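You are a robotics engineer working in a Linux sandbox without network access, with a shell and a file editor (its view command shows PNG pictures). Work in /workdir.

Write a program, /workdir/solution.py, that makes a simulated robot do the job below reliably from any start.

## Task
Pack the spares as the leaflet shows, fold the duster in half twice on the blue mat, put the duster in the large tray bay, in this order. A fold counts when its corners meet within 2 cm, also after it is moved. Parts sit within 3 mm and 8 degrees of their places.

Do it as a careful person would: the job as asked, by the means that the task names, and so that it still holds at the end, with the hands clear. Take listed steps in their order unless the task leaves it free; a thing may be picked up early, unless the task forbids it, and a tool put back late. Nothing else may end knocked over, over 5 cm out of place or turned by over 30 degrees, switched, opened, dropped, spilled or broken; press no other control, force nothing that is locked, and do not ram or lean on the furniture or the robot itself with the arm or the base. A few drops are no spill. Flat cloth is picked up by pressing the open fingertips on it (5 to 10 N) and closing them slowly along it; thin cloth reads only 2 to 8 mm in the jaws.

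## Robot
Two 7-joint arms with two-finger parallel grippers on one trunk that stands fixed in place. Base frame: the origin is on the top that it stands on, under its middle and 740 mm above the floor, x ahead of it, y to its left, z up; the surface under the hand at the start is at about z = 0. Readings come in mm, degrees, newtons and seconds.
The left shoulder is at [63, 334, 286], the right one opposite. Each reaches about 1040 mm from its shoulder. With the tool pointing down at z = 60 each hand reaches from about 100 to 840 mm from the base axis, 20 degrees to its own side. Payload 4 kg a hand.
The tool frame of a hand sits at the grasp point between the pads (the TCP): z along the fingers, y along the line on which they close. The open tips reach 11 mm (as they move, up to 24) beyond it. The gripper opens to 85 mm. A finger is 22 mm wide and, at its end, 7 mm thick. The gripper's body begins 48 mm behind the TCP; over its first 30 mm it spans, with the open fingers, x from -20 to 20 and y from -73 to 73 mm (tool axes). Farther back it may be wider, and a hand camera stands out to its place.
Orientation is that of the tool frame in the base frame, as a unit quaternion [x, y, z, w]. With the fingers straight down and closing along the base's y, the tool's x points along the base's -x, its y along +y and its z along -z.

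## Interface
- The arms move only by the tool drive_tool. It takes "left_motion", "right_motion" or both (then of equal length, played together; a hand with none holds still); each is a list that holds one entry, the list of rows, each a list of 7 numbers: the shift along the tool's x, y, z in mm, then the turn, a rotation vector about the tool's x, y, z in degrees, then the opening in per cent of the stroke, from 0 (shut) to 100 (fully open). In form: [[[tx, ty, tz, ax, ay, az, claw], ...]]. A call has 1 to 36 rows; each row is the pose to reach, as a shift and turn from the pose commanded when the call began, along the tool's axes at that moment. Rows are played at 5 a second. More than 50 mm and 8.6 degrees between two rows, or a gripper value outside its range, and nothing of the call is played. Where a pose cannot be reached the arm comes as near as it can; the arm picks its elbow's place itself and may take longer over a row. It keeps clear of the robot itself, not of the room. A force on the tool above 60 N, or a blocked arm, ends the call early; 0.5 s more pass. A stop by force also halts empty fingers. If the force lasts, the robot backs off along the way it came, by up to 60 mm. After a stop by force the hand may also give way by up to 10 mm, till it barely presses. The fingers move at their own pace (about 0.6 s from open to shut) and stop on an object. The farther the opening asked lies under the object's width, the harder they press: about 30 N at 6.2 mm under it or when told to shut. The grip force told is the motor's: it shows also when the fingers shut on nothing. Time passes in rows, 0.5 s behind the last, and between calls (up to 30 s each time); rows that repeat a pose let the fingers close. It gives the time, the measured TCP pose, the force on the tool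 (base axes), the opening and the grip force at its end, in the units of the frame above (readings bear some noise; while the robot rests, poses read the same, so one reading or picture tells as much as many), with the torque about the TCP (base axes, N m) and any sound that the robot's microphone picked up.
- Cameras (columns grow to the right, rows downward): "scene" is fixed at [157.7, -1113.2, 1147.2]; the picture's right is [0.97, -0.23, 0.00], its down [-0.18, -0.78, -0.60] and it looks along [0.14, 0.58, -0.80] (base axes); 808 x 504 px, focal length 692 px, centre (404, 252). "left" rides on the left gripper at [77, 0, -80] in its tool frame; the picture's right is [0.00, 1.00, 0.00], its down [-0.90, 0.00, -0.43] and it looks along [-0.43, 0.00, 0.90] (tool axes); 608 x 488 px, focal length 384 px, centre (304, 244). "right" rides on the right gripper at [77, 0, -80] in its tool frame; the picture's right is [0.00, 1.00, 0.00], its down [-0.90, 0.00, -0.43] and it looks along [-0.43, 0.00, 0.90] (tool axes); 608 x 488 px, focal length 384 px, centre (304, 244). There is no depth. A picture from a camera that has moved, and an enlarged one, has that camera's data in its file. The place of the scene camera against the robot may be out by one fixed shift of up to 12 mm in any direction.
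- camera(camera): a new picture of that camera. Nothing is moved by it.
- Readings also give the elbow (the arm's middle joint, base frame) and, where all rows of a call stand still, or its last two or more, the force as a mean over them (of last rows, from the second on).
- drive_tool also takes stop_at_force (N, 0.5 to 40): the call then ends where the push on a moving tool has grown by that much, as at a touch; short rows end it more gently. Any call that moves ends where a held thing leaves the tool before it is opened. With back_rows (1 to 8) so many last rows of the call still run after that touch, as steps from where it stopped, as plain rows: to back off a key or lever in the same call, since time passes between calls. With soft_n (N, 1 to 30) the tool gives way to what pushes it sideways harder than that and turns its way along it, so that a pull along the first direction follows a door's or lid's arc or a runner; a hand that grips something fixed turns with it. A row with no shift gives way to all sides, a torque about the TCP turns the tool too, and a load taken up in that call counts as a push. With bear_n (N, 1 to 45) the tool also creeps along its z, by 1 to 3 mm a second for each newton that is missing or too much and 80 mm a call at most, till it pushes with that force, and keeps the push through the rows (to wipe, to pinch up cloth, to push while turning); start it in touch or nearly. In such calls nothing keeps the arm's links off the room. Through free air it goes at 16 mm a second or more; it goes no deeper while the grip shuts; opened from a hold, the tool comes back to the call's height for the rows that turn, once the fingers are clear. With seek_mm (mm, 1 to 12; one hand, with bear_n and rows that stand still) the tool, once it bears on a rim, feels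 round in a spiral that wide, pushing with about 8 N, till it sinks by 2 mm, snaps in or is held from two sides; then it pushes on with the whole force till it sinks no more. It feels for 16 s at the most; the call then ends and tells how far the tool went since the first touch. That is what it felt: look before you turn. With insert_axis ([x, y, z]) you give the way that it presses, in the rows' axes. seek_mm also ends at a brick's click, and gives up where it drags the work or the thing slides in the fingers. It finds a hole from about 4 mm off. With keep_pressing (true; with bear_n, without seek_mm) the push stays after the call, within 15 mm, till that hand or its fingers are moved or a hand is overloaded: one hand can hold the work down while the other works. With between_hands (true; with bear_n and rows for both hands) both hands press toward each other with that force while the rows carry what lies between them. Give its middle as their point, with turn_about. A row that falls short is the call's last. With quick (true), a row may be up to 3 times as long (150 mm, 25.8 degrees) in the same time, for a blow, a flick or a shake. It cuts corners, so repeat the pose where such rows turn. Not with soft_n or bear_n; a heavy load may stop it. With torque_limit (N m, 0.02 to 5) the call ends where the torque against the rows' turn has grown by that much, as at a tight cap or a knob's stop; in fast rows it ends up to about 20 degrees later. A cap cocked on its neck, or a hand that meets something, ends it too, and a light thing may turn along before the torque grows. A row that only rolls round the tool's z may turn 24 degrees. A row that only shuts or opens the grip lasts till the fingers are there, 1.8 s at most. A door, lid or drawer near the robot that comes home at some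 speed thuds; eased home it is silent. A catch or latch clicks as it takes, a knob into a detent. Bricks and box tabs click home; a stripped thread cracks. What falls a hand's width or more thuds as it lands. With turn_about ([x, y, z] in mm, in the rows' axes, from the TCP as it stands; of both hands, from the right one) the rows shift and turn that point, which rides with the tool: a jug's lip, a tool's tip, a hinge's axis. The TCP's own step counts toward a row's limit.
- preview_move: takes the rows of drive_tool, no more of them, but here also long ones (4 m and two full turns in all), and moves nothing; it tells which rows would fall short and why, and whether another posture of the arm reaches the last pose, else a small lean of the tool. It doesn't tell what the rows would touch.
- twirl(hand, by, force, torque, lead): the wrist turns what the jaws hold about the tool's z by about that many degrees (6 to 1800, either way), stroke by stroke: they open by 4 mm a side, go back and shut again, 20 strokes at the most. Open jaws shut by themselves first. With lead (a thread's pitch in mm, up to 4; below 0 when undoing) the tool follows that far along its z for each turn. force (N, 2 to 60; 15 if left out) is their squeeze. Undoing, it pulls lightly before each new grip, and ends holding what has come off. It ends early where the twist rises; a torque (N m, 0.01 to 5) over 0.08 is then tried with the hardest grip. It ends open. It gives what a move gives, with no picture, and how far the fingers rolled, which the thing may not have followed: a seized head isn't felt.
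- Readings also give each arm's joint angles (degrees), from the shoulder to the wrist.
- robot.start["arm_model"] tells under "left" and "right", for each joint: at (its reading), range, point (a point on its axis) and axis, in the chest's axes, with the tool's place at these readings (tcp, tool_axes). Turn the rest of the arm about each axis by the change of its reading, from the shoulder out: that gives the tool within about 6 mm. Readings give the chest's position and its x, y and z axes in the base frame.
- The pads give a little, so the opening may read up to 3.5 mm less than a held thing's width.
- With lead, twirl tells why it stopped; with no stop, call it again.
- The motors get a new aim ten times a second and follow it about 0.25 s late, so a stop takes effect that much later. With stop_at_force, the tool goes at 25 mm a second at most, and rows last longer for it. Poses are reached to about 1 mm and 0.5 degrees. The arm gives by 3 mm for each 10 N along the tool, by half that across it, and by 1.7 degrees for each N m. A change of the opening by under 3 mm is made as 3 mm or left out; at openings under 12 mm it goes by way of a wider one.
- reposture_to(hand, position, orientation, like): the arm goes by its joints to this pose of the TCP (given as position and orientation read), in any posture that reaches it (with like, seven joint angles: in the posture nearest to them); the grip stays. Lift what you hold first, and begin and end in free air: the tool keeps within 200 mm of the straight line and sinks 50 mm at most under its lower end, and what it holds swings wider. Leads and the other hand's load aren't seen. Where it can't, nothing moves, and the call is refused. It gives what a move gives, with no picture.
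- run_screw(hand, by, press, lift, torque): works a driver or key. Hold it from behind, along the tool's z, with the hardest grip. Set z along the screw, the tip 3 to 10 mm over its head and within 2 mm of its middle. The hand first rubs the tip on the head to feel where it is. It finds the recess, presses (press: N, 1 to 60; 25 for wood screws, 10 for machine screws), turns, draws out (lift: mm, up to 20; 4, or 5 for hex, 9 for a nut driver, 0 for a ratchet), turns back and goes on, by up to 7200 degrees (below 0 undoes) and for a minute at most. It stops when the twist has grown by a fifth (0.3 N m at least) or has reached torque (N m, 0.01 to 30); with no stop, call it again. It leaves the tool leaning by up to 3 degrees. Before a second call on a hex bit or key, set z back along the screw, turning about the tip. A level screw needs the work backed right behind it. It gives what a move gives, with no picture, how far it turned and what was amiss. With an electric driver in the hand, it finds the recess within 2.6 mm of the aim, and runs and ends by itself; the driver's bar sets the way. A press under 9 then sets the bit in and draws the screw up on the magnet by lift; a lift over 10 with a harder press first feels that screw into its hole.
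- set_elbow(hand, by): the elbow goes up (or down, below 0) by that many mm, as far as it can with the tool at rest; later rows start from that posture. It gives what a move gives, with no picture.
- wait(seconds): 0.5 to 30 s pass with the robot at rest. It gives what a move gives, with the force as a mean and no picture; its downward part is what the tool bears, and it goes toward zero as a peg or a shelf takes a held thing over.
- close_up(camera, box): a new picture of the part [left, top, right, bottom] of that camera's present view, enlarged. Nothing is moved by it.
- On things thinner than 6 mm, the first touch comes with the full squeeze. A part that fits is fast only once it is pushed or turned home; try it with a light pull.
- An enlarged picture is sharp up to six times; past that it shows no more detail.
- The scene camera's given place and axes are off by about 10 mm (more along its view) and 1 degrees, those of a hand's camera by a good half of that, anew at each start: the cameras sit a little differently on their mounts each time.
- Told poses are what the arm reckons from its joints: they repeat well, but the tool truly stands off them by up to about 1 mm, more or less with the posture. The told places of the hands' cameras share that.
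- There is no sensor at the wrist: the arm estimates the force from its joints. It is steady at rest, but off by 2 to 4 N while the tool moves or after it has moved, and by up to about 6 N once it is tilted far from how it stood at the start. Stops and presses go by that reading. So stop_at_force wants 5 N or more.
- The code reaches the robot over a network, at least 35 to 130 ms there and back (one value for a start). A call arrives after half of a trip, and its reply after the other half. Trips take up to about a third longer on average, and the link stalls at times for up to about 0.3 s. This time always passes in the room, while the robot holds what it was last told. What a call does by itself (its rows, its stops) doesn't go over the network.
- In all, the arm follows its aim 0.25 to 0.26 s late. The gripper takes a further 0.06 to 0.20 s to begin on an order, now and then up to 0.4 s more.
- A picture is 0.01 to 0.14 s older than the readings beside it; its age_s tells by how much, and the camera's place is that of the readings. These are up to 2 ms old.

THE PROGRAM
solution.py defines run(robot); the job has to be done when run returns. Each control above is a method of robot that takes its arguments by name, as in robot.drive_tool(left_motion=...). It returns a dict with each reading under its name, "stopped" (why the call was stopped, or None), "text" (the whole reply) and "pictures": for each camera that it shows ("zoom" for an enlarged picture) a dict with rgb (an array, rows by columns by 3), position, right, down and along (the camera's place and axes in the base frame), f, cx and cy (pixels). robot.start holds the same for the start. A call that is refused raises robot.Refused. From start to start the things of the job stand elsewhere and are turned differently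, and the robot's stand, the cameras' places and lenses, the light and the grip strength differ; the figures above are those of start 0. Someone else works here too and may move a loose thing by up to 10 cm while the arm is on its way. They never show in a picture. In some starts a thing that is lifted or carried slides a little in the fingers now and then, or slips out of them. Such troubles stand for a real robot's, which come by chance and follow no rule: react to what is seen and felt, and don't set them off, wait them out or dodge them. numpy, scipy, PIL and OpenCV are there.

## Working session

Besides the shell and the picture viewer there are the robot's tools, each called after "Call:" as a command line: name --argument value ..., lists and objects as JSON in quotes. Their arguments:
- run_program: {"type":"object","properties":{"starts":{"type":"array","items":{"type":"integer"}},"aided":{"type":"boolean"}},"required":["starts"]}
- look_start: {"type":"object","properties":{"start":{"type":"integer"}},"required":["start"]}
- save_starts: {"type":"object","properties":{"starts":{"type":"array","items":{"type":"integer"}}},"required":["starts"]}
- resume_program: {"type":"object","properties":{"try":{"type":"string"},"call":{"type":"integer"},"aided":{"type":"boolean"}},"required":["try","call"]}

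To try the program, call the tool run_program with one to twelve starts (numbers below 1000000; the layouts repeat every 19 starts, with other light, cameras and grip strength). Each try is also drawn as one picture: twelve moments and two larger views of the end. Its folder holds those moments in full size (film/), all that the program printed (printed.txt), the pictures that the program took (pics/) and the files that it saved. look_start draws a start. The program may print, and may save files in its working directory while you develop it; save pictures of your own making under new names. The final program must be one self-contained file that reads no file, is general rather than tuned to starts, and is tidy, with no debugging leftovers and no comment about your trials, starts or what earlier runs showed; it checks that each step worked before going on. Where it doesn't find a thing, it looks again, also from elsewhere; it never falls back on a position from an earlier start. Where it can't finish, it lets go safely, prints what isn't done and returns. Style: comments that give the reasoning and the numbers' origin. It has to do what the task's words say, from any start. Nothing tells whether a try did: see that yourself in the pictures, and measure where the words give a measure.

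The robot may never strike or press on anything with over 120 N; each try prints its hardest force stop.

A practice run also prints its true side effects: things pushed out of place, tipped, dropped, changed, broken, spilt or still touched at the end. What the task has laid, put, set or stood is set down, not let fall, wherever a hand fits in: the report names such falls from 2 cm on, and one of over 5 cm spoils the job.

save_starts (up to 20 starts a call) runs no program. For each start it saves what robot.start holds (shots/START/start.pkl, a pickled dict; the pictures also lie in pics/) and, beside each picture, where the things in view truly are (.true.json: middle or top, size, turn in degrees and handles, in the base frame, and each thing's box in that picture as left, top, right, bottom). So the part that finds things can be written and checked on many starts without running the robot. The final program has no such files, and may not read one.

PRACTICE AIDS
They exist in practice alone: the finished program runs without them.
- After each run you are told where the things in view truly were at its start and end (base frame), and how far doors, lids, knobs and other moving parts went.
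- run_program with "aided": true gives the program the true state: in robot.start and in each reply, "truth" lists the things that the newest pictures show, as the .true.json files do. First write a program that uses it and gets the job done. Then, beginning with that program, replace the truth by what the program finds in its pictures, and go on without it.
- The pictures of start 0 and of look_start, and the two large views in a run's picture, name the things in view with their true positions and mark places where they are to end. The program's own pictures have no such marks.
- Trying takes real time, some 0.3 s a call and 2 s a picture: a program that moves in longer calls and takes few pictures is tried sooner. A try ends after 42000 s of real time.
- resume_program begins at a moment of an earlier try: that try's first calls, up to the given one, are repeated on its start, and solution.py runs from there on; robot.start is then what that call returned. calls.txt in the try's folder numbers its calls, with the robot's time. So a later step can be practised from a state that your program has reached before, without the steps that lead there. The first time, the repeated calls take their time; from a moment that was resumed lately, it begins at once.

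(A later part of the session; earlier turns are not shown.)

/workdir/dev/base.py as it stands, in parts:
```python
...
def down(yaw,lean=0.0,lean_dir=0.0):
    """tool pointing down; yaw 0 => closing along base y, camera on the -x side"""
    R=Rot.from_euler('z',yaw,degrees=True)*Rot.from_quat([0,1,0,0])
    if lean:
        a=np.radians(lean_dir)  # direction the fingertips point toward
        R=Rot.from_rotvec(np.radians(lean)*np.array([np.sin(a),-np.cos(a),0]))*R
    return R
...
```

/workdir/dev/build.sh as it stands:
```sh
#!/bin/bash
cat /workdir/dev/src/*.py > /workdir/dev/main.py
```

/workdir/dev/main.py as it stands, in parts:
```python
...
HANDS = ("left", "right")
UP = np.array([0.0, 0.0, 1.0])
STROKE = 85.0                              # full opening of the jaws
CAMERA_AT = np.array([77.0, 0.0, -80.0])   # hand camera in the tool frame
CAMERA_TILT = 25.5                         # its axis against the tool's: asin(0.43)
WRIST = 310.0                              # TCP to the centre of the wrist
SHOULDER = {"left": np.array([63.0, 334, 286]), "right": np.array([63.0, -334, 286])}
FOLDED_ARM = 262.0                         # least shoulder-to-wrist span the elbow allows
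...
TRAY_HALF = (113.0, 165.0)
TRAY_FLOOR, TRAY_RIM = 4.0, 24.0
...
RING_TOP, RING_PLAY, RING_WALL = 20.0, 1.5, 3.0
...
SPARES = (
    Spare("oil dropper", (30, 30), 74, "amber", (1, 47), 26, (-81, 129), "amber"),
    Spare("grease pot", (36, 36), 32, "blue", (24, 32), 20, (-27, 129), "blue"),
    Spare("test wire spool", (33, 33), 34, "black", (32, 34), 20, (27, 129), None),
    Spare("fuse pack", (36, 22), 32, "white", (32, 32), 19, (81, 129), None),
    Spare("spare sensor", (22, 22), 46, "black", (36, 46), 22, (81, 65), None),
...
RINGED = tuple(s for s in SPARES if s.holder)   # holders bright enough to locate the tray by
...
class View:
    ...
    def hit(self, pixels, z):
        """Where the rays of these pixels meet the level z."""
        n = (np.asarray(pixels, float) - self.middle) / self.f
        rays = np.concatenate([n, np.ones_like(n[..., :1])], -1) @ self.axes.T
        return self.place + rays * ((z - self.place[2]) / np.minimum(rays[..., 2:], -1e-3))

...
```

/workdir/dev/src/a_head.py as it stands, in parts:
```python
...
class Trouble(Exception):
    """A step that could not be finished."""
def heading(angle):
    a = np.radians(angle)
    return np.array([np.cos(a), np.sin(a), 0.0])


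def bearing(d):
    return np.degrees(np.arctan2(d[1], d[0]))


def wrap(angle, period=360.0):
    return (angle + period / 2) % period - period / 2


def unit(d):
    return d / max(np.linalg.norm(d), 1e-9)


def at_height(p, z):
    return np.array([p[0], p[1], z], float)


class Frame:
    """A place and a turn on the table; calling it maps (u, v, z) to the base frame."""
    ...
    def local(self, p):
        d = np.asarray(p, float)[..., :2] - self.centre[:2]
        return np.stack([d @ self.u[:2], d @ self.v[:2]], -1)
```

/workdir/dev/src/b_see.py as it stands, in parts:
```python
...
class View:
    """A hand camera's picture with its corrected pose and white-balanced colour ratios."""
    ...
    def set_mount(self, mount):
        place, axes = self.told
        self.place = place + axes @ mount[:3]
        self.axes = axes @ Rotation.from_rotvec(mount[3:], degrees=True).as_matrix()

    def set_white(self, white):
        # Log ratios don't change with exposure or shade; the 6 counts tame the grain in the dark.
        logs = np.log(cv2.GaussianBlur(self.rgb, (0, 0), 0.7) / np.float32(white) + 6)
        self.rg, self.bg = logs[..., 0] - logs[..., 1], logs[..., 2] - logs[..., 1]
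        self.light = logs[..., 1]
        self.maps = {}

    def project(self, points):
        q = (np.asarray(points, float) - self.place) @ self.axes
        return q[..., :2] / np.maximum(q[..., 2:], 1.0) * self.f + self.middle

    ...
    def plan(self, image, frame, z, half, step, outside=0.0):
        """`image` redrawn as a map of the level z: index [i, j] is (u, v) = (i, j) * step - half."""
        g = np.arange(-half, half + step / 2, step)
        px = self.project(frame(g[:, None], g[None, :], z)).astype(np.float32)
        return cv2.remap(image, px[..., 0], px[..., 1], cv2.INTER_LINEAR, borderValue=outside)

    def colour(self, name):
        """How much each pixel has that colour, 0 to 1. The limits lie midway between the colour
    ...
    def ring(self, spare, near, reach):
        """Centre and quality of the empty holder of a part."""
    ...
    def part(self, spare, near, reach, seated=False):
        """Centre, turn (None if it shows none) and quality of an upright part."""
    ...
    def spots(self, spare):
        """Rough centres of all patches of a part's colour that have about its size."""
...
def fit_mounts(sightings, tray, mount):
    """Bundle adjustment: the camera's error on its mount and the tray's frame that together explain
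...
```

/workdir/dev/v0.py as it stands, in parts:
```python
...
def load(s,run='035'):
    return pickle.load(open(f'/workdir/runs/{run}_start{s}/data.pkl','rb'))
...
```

```bash
cd /workdir; python3 - <<'E'
import json,numpy as np
out=[]
for s in range(19):
    d=json.load(open(f'/workdir/shots/{s}/pics/000_scene.true.json')); d=d if isinstance(d,list) else d['things']
    T={t['name']:t for t in d}; L=T['leaflet']; a=np.radians(L['yaw']); R=np.array([[np.cos(a),np.sin(a)],[-np.sin(a),np.cos(a)]])
    def dist(p):
        q=np.abs(R@(np.array(p[:2])-L['centre'][:2]))-[210,96.5]; return np.linalg.norm(np.maximum(q,0))
    P=[t for n,t in T.items() if n not in('spares tray','duster','blue mat','large tray bay','leaflet')]
    m=np.array(T['spares tray']['centre'][:2])-[230,-237]; U=np.array([.7071,-.7071]);V=np.array([.7071,.7071])
    c=np.array(L['centre'][:2])+R.T@[-210,-96.5]
    out.append((s,int(min(dist(t['centre']) for t in P)),((c-m)@np.c_[U,V]).round().astype(int).tolist(),int(L['yaw'])))
print(out)
E
cat > dev/src/c_move.py <<'E'


# --------------------------------------------------------------------------- motion

def tip_length(gap):
    """How far the fingertips stand beyond the TCP: the linkage draws them back as the jaws open."""
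    return float(np.interp(gap, (0, 20, 45, 60, STROKE), (24, 24, 21.5, 18, 11)))


class Pose:
    """A TCP pose. At yaw 0 the jaws close along the base's y, and the camera is always on the side
    yaw + 180. `lean` is a level vector: where the fingers point, and by how many degrees off plumb.
    The wrists can turn from yaw -30 to 300, so yaws are never wrapped."""

    def __init__(self, place, yaw, lean=np.zeros(3), gap=None):
        self.place, self.yaw, self.lean, self.gap = np.array(place, float), yaw, np.array(lean, float), gap

    @property
    def turn(self):
        tip = Rotation.from_rotvec(np.cross(self.lean, UP), degrees=True)
        return tip * Rotation.from_euler("z", self.yaw, degrees=True) * Rotation.from_quat([0, 1, 0, 0])

    def but(self, **changes):
        return Pose(**{**vars(self), **changes})

    def shifted(self, d):
        return self.but(place=self.place + d)

    def toward(self, other, t):
        mix = [a + t * (b - a) for a, b in zip((self.place, self.yaw, self.lean), (other.place, other.yaw, other.lean))]
        return Pose(*mix, other.gap)

    def eased(self, hand, way=None):
        """Near its own foot the arm can't hold the tool plumb, as the elbow folds only so far. Lean the
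        fingers toward `way` (by default toward the foot) until the wrist is far enough out."""
        way = unit(at_height(SHOULDER[hand] - self.place, 0)) if way is None else way
        for extra in np.arange(0, 45, 0.5):
            pose = self.but(lean=self.lean + extra * way)
            if np.linalg.norm(pose.place - pose.turn.apply(WRIST * UP) - SHOULDER[hand]) >= FOLDED_ARM:
                break
        return pose

    @staticmethod
    def of_tips(tips, yaw, lean, gap):
        """The pose that has the middle between the fingertips at `tips`."""
        pose = Pose(tips, yaw, lean, gap)
        return pose.shifted(-pose.turn.apply(tip_length(gap) * UP))

    @staticmethod
    def looking(target, distance, yaw, slant=0.0, gap=0.0):
        """The pose whose camera looks at `target`, `slant` degrees off straight down."""
        pose = Pose(target, yaw, (CAMERA_TILT - slant) * heading(yaw + 180), gap)
        axis = np.array([-np.sin(np.radians(CAMERA_TILT)), 0, np.cos(np.radians(CAMERA_TILT))])
        return pose.shifted(-pose.turn.apply(distance * axis + CAMERA_AT))


class Arms:
    """Absolute moves on top of drive_tool, whose rows count from the pose last commanded."""

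    def __init__(self, robot):
        self.robot, self.now = robot, robot.start
        self.aim, self.unsure = {}, set()
        for hand in HANDS:
            self.aim[hand] = self.measured(hand, 0.0).but(gap=min(self.width(hand), STROKE))

    def measured(self, hand, near=None):
        turn = Rotation.from_quat(self.now[hand + "_orientation"])
        axis = turn.apply(UP)
        lean = unit(at_height(axis, 0)) * np.degrees(np.arccos(np.clip(-axis[2], -1, 1)))
        yaw = bearing((Rotation.from_rotvec(np.cross(UP, lean), degrees=True) * turn).apply([-1, 0, 0]))
        near = self.aim[hand].yaw if near is None else near
        gap = self.aim[hand].gap if hand in self.aim else None
        return Pose(self.now[hand + "_position"], near + wrap(yaw - near), lean, gap)

    def width(self, hand):
        return self.now[hand + "_gripper_width"]

    def force(self, hand):
        return np.array(self.now[hand + "_contact_force"], float)

    def play(self, rows, **options):
        """Drive through {hand: [Pose, ...]}. True if every row was played and reached."""
        for first in range(0, len(next(iter(rows.values()))), 36):
            chunk = {hand: poses[first:first + 36] for hand, poses in rows.items()}
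            motions = {}
            for hand, poses in chunk.items():
                back = self.aim[hand].turn.inv()
                motions[hand + "_motion"] = [[
                    [*back.apply(p.place - self.aim[hand].place).tolist(),
                     *(back * p.turn).as_rotvec(degrees=True).tolist(),
                     float(np.clip(p.gap / STROKE * 100, 0, 100))] for p in poses]]
            self.now = self.robot.drive_tool(**motions, **options)
            done = not self.now["stopped"]
            for hand, poses in chunk.items():
                self.aim[hand] = poses[-1]
                there = self.measured(hand)
                off = np.linalg.norm(there.place - poses[-1].place)
                twist = np.degrees((there.turn.inv() * poses[-1].turn).magnitude())
                loaded = np.linalg.norm(self.force(hand)) > 5
                # After a stop or a press the robot's aim is only roughly known, and a loaded arm gives:
                # take the reading for it, and once more when the hand is next in free air.
                if self.now["stopped"] or "bear_n" in options or off > 8 or twist > 3:
                    self.aim[hand] = there
                    self.unsure.add(hand)
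                    done = done and ("bear_n" in options or (off < 15 and twist < 5))
                elif not loaded and (hand in self.unsure or off > 1.5 or twist > 0.7):
                    self.aim[hand] = there
                    self.unsure.discard(hand)
            if not done:
                return False
        return True

    def go(self, step=45.0, ease=None, **ways):
        """Straight lines through the waypoints given as left= and right=, `step` mm a row. Other
        keywords go to drive_tool. A waypoint without a gap keeps the jaws as they are."""
        options = {k: ways.pop(k) for k in list(ways) if k not in HANDS}
        ways = {hand: way if isinstance(way, list) else [way] for hand, way in ways.items()}
        rows = {hand: [self.aim[hand]] for hand in ways}
        for goals in zip(*ways.values()):
            legs = {}
            for hand, goal in zip(ways, goals):
                start = rows[hand][-1]
                legs[hand] = start, goal.but(gap=start.gap if goal.gap is None else goal.gap).eased(hand, ease)
            # A row may turn by 8.6 degrees; 6.5 leaves room for the easing on the way.
            count = int(np.ceil(max(max(np.linalg.norm(a.place - b.place) / step,
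                                        (abs(a.yaw - b.yaw) + np.linalg.norm(a.lean - b.lean)) / 6.5, 0.1)
                                    for a, b in legs.values())))
            while True:
                new = {hand: [a] + [a.toward(b, k / count).eased(hand, ease) for k in range(1, count + 1)]
                       for hand, (a, b) in legs.items()}
                jerk = max((p.turn.inv() * q.turn).magnitude() for r in new.values() for p, q in zip(r, r[1:]))
                if np.degrees(jerk) < 8.3 or count > 100:
                    break
                count += 1 + count // 4
            for hand in ways:
                rows[hand] += new[hand][1:]
        return self.play({hand: r[1:] for hand, r in rows.items()}, **options)

    def jaws(self, steps=1, **gaps):
        self.play({hand: [self.aim[hand].but(gap=self.aim[hand].gap + (gap - self.aim[hand].gap) * k / steps)
                          for k in range(1, steps + 1)] for hand, gap in gaps.items()})

    def lift(self, z, *hands, step=30.0):
        """Straight up to that height, for those of the hands that are lower."""
        ways = {h: self.aim[h].but(place=at_height(self.aim[h].place, z)) for h in hands if self.aim[h].place[2] < z}
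        return self.go(step, **ways) if ways else True

    def touch(self, hand, depth, force=5.0):
        """Sink by `depth` at most, until something is felt. True if it was."""
        self.go(3.0, stop_at_force=force, **{hand: self.aim[hand].shifted(-depth * UP)})
        return "force" in (self.now["stopped"] or "")
E
cat > dev/src/d_pack.py <<'E'


# --------------------------------------------------------------------------- the spares

PARKED = {"left": Pose((130, 20, 0) + np.array([90, 90, 330]), 135, gap=0), "right": Pose((420, -470, 330), 135, gap=0)}
HOVER = 165.0   # TCP height from which what lies under the tool shows clear of the fingers and their load
PACK_YAW = 90 + 90   # placeholder


class Bench:
    """The robot with what it has learnt about its cameras and the table."""

    def __init__(self, robot):
        self.robot, self.arms = robot, Arms(robot)
        self.mount = {hand: np.zeros(6) for hand in HANDS}
        self.white = {hand: np.ones(3) for hand in HANDS}
        self.tray = self.mat = None

    def look(self, hand, pose=None):
        if pose is not None:
            self.arms.go(**{hand: pose})
        picture = self.robot.camera(camera=hand)["pictures"][hand]
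        return View(picture, self.mount[hand], self.white[hand])

    def park(self, hand):
        """Up and back toward the arm's own side, in one line: a stretched arm can't go straight up."""
        self.arms.go(**{hand: PARKED[hand].but(gap=None)})

    def find_tray(self):
        """Look over the right arm's part of the table until the tray shows."""
        for x, y in ((400, -430), (480, -300), (420, -600), (300, -560), (560, -460)):
            tray = self.look("right", Pose((x, y, 330), 135, gap=0)).tray()
            if tray is not None:
                self.tray = tray
                return
        raise Trouble("the tray was not found")

    def rings(self, view, reach, spares=RINGED):
        """Sightings of those empty bright rings that lie clear of the picture's edge and the fingers."""
        found = []
        for spare in spares:
            x, y = view.project(self.tray(*spare.seat, RING_TOP / 2))
            if 35 < x < 573 and 35 < y < (255 if abs(x - 304) < 150 else 300):
                centre, quality = view.ring(spare, self.tray(*spare.seat), reach)
                if quality > 0.4:
                    found.append((view, spare, view.project(centre)))
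        return found

    def calibrate(self, hand, poses):
        """Find the camera's colour cast from the grey tray and its true mount from the rings."""
        views = [self.look(hand, pose) for pose in poses]
        floor = []
        for view in views:
            for u in (-55, 55):
                patch = view.plan(view.rgb, Frame(self.tray(u, -10), 0), TRAY_FLOOR, 16, 2).reshape(-1, 3)
                floor.append(patch[patch.min(1) > 75])   # not the fingers, nor outside the picture
        grey = np.median(np.concatenate(floor), axis=0)
        self.white[hand] = grey / grey[1]
        for view in views:
            view.set_white(self.white[hand])
        for reach in (20, 5):
            sightings = [s for view in views for s in self.rings(view, reach)]
            if len(sightings) < 10:
                return False
            mount, tray, miss = fit_mounts(sightings, self.tray, self.mount[hand])
            for view in views:
                view.set_mount(mount)
            self.mount[hand], self.tray = mount, tray
        log("calibrated", hand, mount, len(sightings), miss, tray.centre, tray.yaw)
        return miss < 0.6

    def get_bearings(self):
        self.park("left")
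        for _ in range(3):
            self.find_tray()
            t = self.tray
            # Near and far, turned and shifted: only so do a mount's shift and its twist come apart.
            right = [Pose(t(u, v, z), t.yaw + yaw) for u, v, z, yaw in
                     ((-30, 30, 300, 180), (-20, 90, 170, 180), (-30, 70, 160, 265), (40, 110, 290, 265), (-30, 110, 170, 90))]
            if self.calibrate("right", right):
                return
        raise Trouble("the right camera could not be calibrated on the tray's rings")


class Packer:
    """Puts the spares into their holders with the right hand."""

    def __init__(self, bench):
        self.bench, self.arms = bench, bench.arms
        self.loose = {}      # part -> (centre, turn) where it was last seen on the table
        self.packed = []

    def pack_all(self):
        for spare in SPARES:
            for _ in range(5):
                if self.pack(spare):
                    self.packed.append(spare)
                    break
            else:
                raise Trouble(f"the {spare.name} could not be packed")

    def pack(self, spare):
        return self.pick(spare) and self.seat(spare) and self.sits(spare)

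    # ---- finding

    def off_tray(self, p):
        return np.max(np.abs(self.bench.tray.local(p)) - TRAY_HALF)

    def survey(self, wanted):
        """Look over the table round the tray from above, place by place, until `wanted` is seen."""
        tray = self.bench.tray
        self.loose = {}
        for u, v, yaw in ((190, 20, 180), (200, -110, 180), (190, 120, 90), (300, 0, 180), (60, -160, 180), (-120, 60, 180)):
            view = self.bench.look("right", Pose.looking(tray(u, v), 400, tray.yaw + yaw, 8, gap=STROKE))
            for spare in SPARES:
                if spare not in self.packed and spare not in self.loose:
                    fits = [view.part(spare, c, 8) for c in view.spots(spare) if self.off_tray(c) > 0]
                    fits = [f for f in fits if f[2] > 0.55 and self.on_table(view, spare, f[0])]
                    if fits:
                        self.loose[spare] = max(fits, key=lambda f: f[2])[:2]
            if wanted in self.loose:
                log("survey", {s.name[:6]: c[0][:2].round().tolist() for s, c in self.loose.items()})
                return True
        return False

    @staticmethod
    def on_table(view, spare, centre):
        """The leaflet's drawings have the parts' colours too, but no wood round them."""
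        around = view.plan(view.colour("wood") + view.colour("mat"), Frame(centre, 0), 0, spare.radius + 22, 2)
        return around.mean() > 0.25

    def grip_yaw(self, spare, centre, turn):
        """The yaw that leaves the open fingers most room; the camera stays on the side off the leaflet."""
        tray = self.bench.tray
        if spare.boxy:
            yaws = [tray.yaw + 115 + wrap(turn + k - tray.yaw - 115, 180) for k in (0, 90)]
        else:
            yaws = tray.yaw + np.arange(30, 201, 10)

        def merit(yaw):
            # A finger is 22 mm wide and, as high as the neighbours stand, 14 thick; it passes 6 off the part.
            x, y = np.meshgrid(np.linspace(-11, 11, 5), np.outer((-1, 1), self.across(spare, turn, yaw) / 2 + np.array([6, 13, 20])))
            fingers = Frame(centre, yaw)(x.ravel(), y.ravel())
            room = [np.linalg.norm(fingers - c, axis=1).min() - s.radius for s, (c, _) in self.loose.items() if s is not spare]
            room = min(room + [min(self.off_tray(p) for p in fingers), 12])
            return room - abs(yaw - tray.yaw - 180) / 60 - (self.across(spare, turn, yaw) - spare.size[1]) / 4

        return max(yaws, key=merit)

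    @staticmethod
    def across(spare, turn, yaw):
        """Width of the part between jaws at this yaw."""
        return spare.size[0] if spare.boxy and abs(wrap(turn - yaw, 180)) > 45 else spare.size[1]

    # ---- picking up

    def pick(self, spare):
        arms = self.arms
        if spare not in self.loose and not self.survey(spare):
            raise Trouble(f"the {spare.name} was not found standing on the table")
        centre, turn = self.loose[spare]
        yaw = self.grip_yaw(spare, centre, turn)
        # Look from right above it, and again from half way down: it may have been moved meanwhile.
        for z in (HOVER, max(spare.height + 50, 100)):
            view = self.bench.look("right", Pose(at_height(centre, z), yaw, gap=62))
            seen, new_turn, quality = view.part(spare, centre, 10)
            log(" ", spare.name, "seen", seen - centre, new_turn, round(quality, 2), "yaw", round(yaw))
            if quality < 0.5 or (z < HOVER and np.linalg.norm(seen - centre) > 4):
                arms.lift(HOVER, "right")
                del self.loose[spare]
                return False
            centre, turn = seen, new_turn
            if spare.boxy:
                yaw += wrap(turn - yaw, 90)
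        self.loose[spare] = centre, turn
        width = self.across(spare, turn, yaw)
        grip = Pose(at_height(centre, spare.tips + tip_length(width)), yaw, gap=width + 12)
        arms.go(right=grip.but(place=at_height(centre, spare.height + 30)))
        if arms.go(5.0, right=grip, stop_at_force=7):
            arms.jaws(2, right=width - 4)   # a firm hold without the hardest grip
            log("  gripped", arms.width("right"), arms.now["right_grip_force"], arms.measured("right").place - grip.place)
            self.load = spare, width, (None if turn is None else turn - yaw)
            if self.holds():
                return True
            arms.jaws(right=width + 12)
        arms.lift(HOVER, "right")
        del self.loose[spare]
        return False

    def holds(self):
        width = self.load[1]
        return self.arms.now["right_grip_force"] > 6 and width - 4 < self.arms.width("right") < width + 2.5

    # ---- putting in

    def check_tray(self, view):
        """Refit the tray's frame on the empty rings in this view; False if they aren't where expected."""
        bench, z = self.bench, (TRAY_FLOOR + RING_TOP) / 2
        found = bench.rings(view, 10, [s for s in RINGED if s not in self.packed])
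        if not found:
            return False
        shifts = np.array([view.hit(px, z) - bench.tray(*s.seat, z) for _, s, px in found])
        log("  tray", shifts[:, :2].ravel())
        shift = np.median(shifts, axis=0)
        if np.linalg.norm(shifts - shift, axis=1).max() > 2.5:
            return False
        bench.tray = Frame(bench.tray.centre + shift, bench.tray.yaw)
        return True

    def seat(self, spare):
        arms, bench = self.arms, self.bench
        _, width, twist = self.load
        home = self.loose.pop(spare)[0]
        picked = arms.aim["right"]
        # Jaws across the rows leave most room; a label has to lie along them, as in the leaflet.
        yaw = bench.tray.yaw + 180
        if twist is not None:
            yaw = picked.yaw + wrap(bench.tray.yaw - twist - picked.yaw, 180)
        low = TRAY_FLOOR + picked.place[2]     # TCP height with the part on the tray's floor
        arms.lift(HOVER, "right")
        bench.look("right")
        arms.go(30.0, right=Pose(bench.tray(*spare.seat, HOVER), yaw))
        if not self.holds():
            log("  LOST", arms.now["stopped"], arms.width("right"), arms.now["right_grip_force"])
            return False
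        if not self.check_tray(bench.look("right")):
            log("  TRAY?")
        above = Pose(bench.tray(*spare.seat, low + RING_TOP - TRAY_FLOOR + 5), yaw)
        arms.go(30.0, right=above)
        log("  above", arms.measured("right").place - above.place, arms.measured("right").yaw - yaw)
        arms.touch("right", above.place[2] - low + 3, 6)
        log("  down", arms.measured("right").place[2] - low, arms.force("right"))
        arms.jaws(2, right=width + 7)
        arms.lift(HOVER, "right")
        return True

    def sits(self, spare):
        seat = self.bench.tray(*spare.seat)
        centre, turn, quality = self.bench.look("right").part(spare, seat, 8, seated=True)
        log("  sits", (centre - seat)[:2], turn, round(quality, 2))
        return True
E
cat > dev/src/z_run.py <<'E'


def log(*words):
    pass


def run(robot):
    bench = Bench(robot)
    bench.get_bearings()
    Packer(bench).pack_all()
E
cat > dev/wrap.py <<'E'
import sys,os,pickle,re; sys.path.insert(0,'/workdir/dev')
import numpy as np, importlib, main
importlib.reload(main)
np.set_printoptions(precision=1,suppress=True,linewidth=170)
def fmt(w):
    if isinstance(w,(float,np.floating)): return f'{w:.2f}'.rstrip('0').rstrip('.')
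    return str(w)
LOG=[]
def log(*w,show=False):
    s=' '.join(map(fmt,w)); LOG.append(s)
    with open('log.txt','a') as f: f.write(s+'\n')
    if show or VERBOSE: print(s)
VERBOSE=False
main.log=log
def start_no(): return int(re.search(r'start(\d+)',os.getcwd()).group(1))
E
cat > solution.py <<'E'
import sys; sys.path.insert(0,'/workdir/dev')
import wrap; from wrap import main
wrap.VERBOSE=True
def run(robot):
    main.run(robot)
E
dev/build.sh; python3 -c "
import sys; sys.path.insert(0,'dev'); import main"
```

```text
[(0, 112, [-17, 337], -63), (1, 143, [101, 230], -34), (2, 108, [39, 242], -52), (3, 99, [55, 303], -54), (4, 52, [100, 260], -54), (5, 156, [73, 210], -33), (6, 62, [46, 304], -55), (7, 59, [108, 287], -49), (8, 125, [35, 256], -48), (9, 161, [29, 352], -63), (10, 131, [136, 215], -44), (11, 87, [88, 287], -47), (12, 75, [62, 335], -61), (13, 78, [126, 235], -39), (14, 57, [85, 305], -58), (15, 75, [96, 244], -46), (16, 38, [90, 297], -52), (17, 60, [58, 240], -51), (18, 145, [107, 237], -36)]
```

Call:
run_program --starts '[14]'

```text
start 14: the program crashed; ended at 196 s after 149 calls; force stops 0; side effects: none; picture: runs/036_start14/film.png
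truly, at the start (base frame, mm): spares tray middle [354.0, -403.0, 12.0], turned -45.0 degrees; red wire nozzle middle [533.0, -618.0, 23.0], turned -32.0 degrees; yellow wire nozzle middle [360.0, -636.0, 23.0], turned -33.0 degrees; green wire nozzle middle [491.0, -592.0, 23.0], turned -45.0 degrees; spare sensor middle [532.0, -480.0, 23.0], turned -50.0 degrees; oil dropper middle [661.0, -452.0, 37.0], turned -53.0 degrees; grease pot middle [431.0, -642.0, 16.0], turned -54.0 degrees; test wire spool middle [595.0, -417.0, 17.0], turned -19.0 degrees; fuse pack middle [493.0, -501.0, 16.0], turned -59.0 degrees; duster middle [148.0, -157.0, 23.0], its own corners [[51.0, -182.0, 16.0], [137.0, -205.0, 5.0], [158.0, -205.0, 18.0], [185.0, -83.0, 4.0]], 24% lying open; blue mat top [124.0, -166.0, 3.0], turned -45.0 degrees; large tray bay top [309.0, -448.0, 4.0], turned -45.0 degrees; leaflet middle [593.0, -137.0, 133.0], turned -58.0 degrees
truly, at the end (base frame, mm): spares tray middle [354.0, -403.0, 12.0], turned -45.0 degrees; red wire nozzle middle [533.0, -618.0, 23.0], turned -32.0 degrees; yellow wire nozzle middle [360.0, -636.0, 23.0], turned -33.0 degrees; green wire nozzle middle [479.0, -531.0, 9.0], turned -11.0 degrees; spare sensor middle [458.0, -414.0, 27.0], turned -51.0 degrees; oil dropper middle [388.0, -254.0, 41.0], turned -54.0 degrees; grease pot middle [428.0, -292.0, 20.0], turned -45.0 degrees; test wire spool middle [466.0, -330.0, 21.0], turned -19.0 degrees; fuse pack middle [503.0, -369.0, 20.0], turned -45.0 degrees; duster middle [148.0, -157.0, 23.0], its own corners [[51.0, -182.0, 16.0], [137.0, -205.0, 5.0], [158.0, -205.0, 18.0], [185.0, -83.0, 4.0]], 24% lying open; blue mat top [124.0, -166.0, 3.0], turned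 -45.0 degrees; large tray bay top [309.0, -448.0, 4.0], turned -45.0 degrees; leaflet middle [593.0, -137.0, 133.0], turned -58.0 degrees
one 0.92 yaw 135
  test wire spool seen [-0.4 -0.1  0. ] None 0.94 yaw 135
  gripped 32.6 18.6 [-0.4  0.6  0.4]
  tray [0.3 0.1]
  above [ 0.9 -0.3  0.8] 0.05
  down 0.3 [-0.1 -0.6  1. ]
  sits [0.5 0.8] None 0.72
  fuse pack seen [-1.2 -0.1  0. ] -59.19 0.86 yaw 31
  fuse pack seen [-0.1 -0.2  0. ] -58.58 0.82 yaw 31
  gripped 35.8 18.3 [-0.2 -0.1  0.1]
  tray [-0.   0.   0.6 -0.5]
  above [-0.5 -0.9 -0.5] -0.25
  down 14.7 [-0.6 -0.3 -0.4]
  sits [-0.2 -1. ] -45.22 0.8
  spare sensor seen [ 0.6 -0.1  0. ] None 0.77 yaw 135
  spare sensor seen [0.2 0.1 0. ] None 0.78 yaw 135
  gripped 22.1 17.7 [ 0.3  0.4 -0.1]
  TRAY?
  above [ 1.6 -0.6  1. ] -0.1
  down -0.2 [-0.6  0.4  0.1]
  sits [ 0.5 -0.7] None 0.78
  green nozzle seen [0.3 0.3 0. ] None 0.71 yaw 135
  green nozzle seen [ 0.8 -0.7  0. ] None 0.77 yaw 135
  gripped 17.9 18.1 [ 0.3  0.2 -0.3]
  LOST stopped in row 4 (right hand): the held thing left the tool; the commanded pose is now the measured one 14.4 0
survey {'green ': [484.0, -481.0], 'yellow': [362.0, -636.0], 'red no': [534.0, -618.0]}
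  green nozzle seen [ 0.8 -0.5  0. ] None 0.63 yaw 135
  green nozzle seen [0.3 0.2 0. ] None 0.63 yaw 135
  gripped 13.4 0.1 [ 1.  -0.4  0.2]
survey {'green ': [484.0, -534.0], 'yellow': [362.0, -636.0], 'red no': [534.0, -618.0]}
  green nozzle seen [ 0.5 -1.1  0. ] None 0.62 yaw 135
  green nozzle seen [0.5 0.2 0. ] None 0.62 yaw 135
  gripped 14.4 0 [-0.   0.2 -0.6]
survey {'green ': [482.0, -534.0], 'yellow': [362.0, -636.0], 'red no': [534.0, -618.0]}
  green nozzle seen [ 0.8 -1.3  0. ] None 0.61 yaw 135
  green nozzle seen [0.8 0.2 0. ] None 0.62 yaw 135
  gripped 14.4 0.1 [-0.4  0.4  0.2]
survey {'green ': [482.0, -534.0], 'yellow': [362.0, -635.0], 'red no': [534.0, -618.0]}
  green nozzle seen [ 0.1 -1.3  0. ] None 0.62 yaw 135
  green nozzle seen [0.8 0.1 0. ] None 0.62 yaw 135
  gripped 14.4 0 [-0.4  0.2 -0.5]
Traceback (most recent call last):
  File "solution.py", line 5, in run
    main.run(robot)
    ~~~~~~~~^^^^^^^
  File "/workdir/dev/main.py", line 715, in run
    Packer(bench).pack_all()
    ~~~~~~~~~~~~~~~~~~~~~~^^
  File "/workdir/dev/main.py", line 563, in pack_all
    raise Trouble(f"the {spare.name} could not be packed")
main.Trouble: the green nozzle could not be packed
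```

```bash
cd /workdir; ls dev dev/src; wc -l dev/src/*.py dev/*.py
```

```text
dev:
__pycache__
base.py
build.sh
main.py
mc.py
mont.py
src
v0.py
wrap.py

dev/src:
a_head.py
b_see.py
c_move.py
d_pack.py
z_run.py
   93 dev/src/a_head.py
  219 dev/src/b_see.py
  151 dev/src/c_move.py
  242 dev/src/d_pack.py
   10 dev/src/z_run.py
  145 dev/base.py
  715 dev/main.py
   12 dev/mc.py
   11 dev/mont.py
   41 dev/v0.py
   15 dev/wrap.py
 1654 total
```

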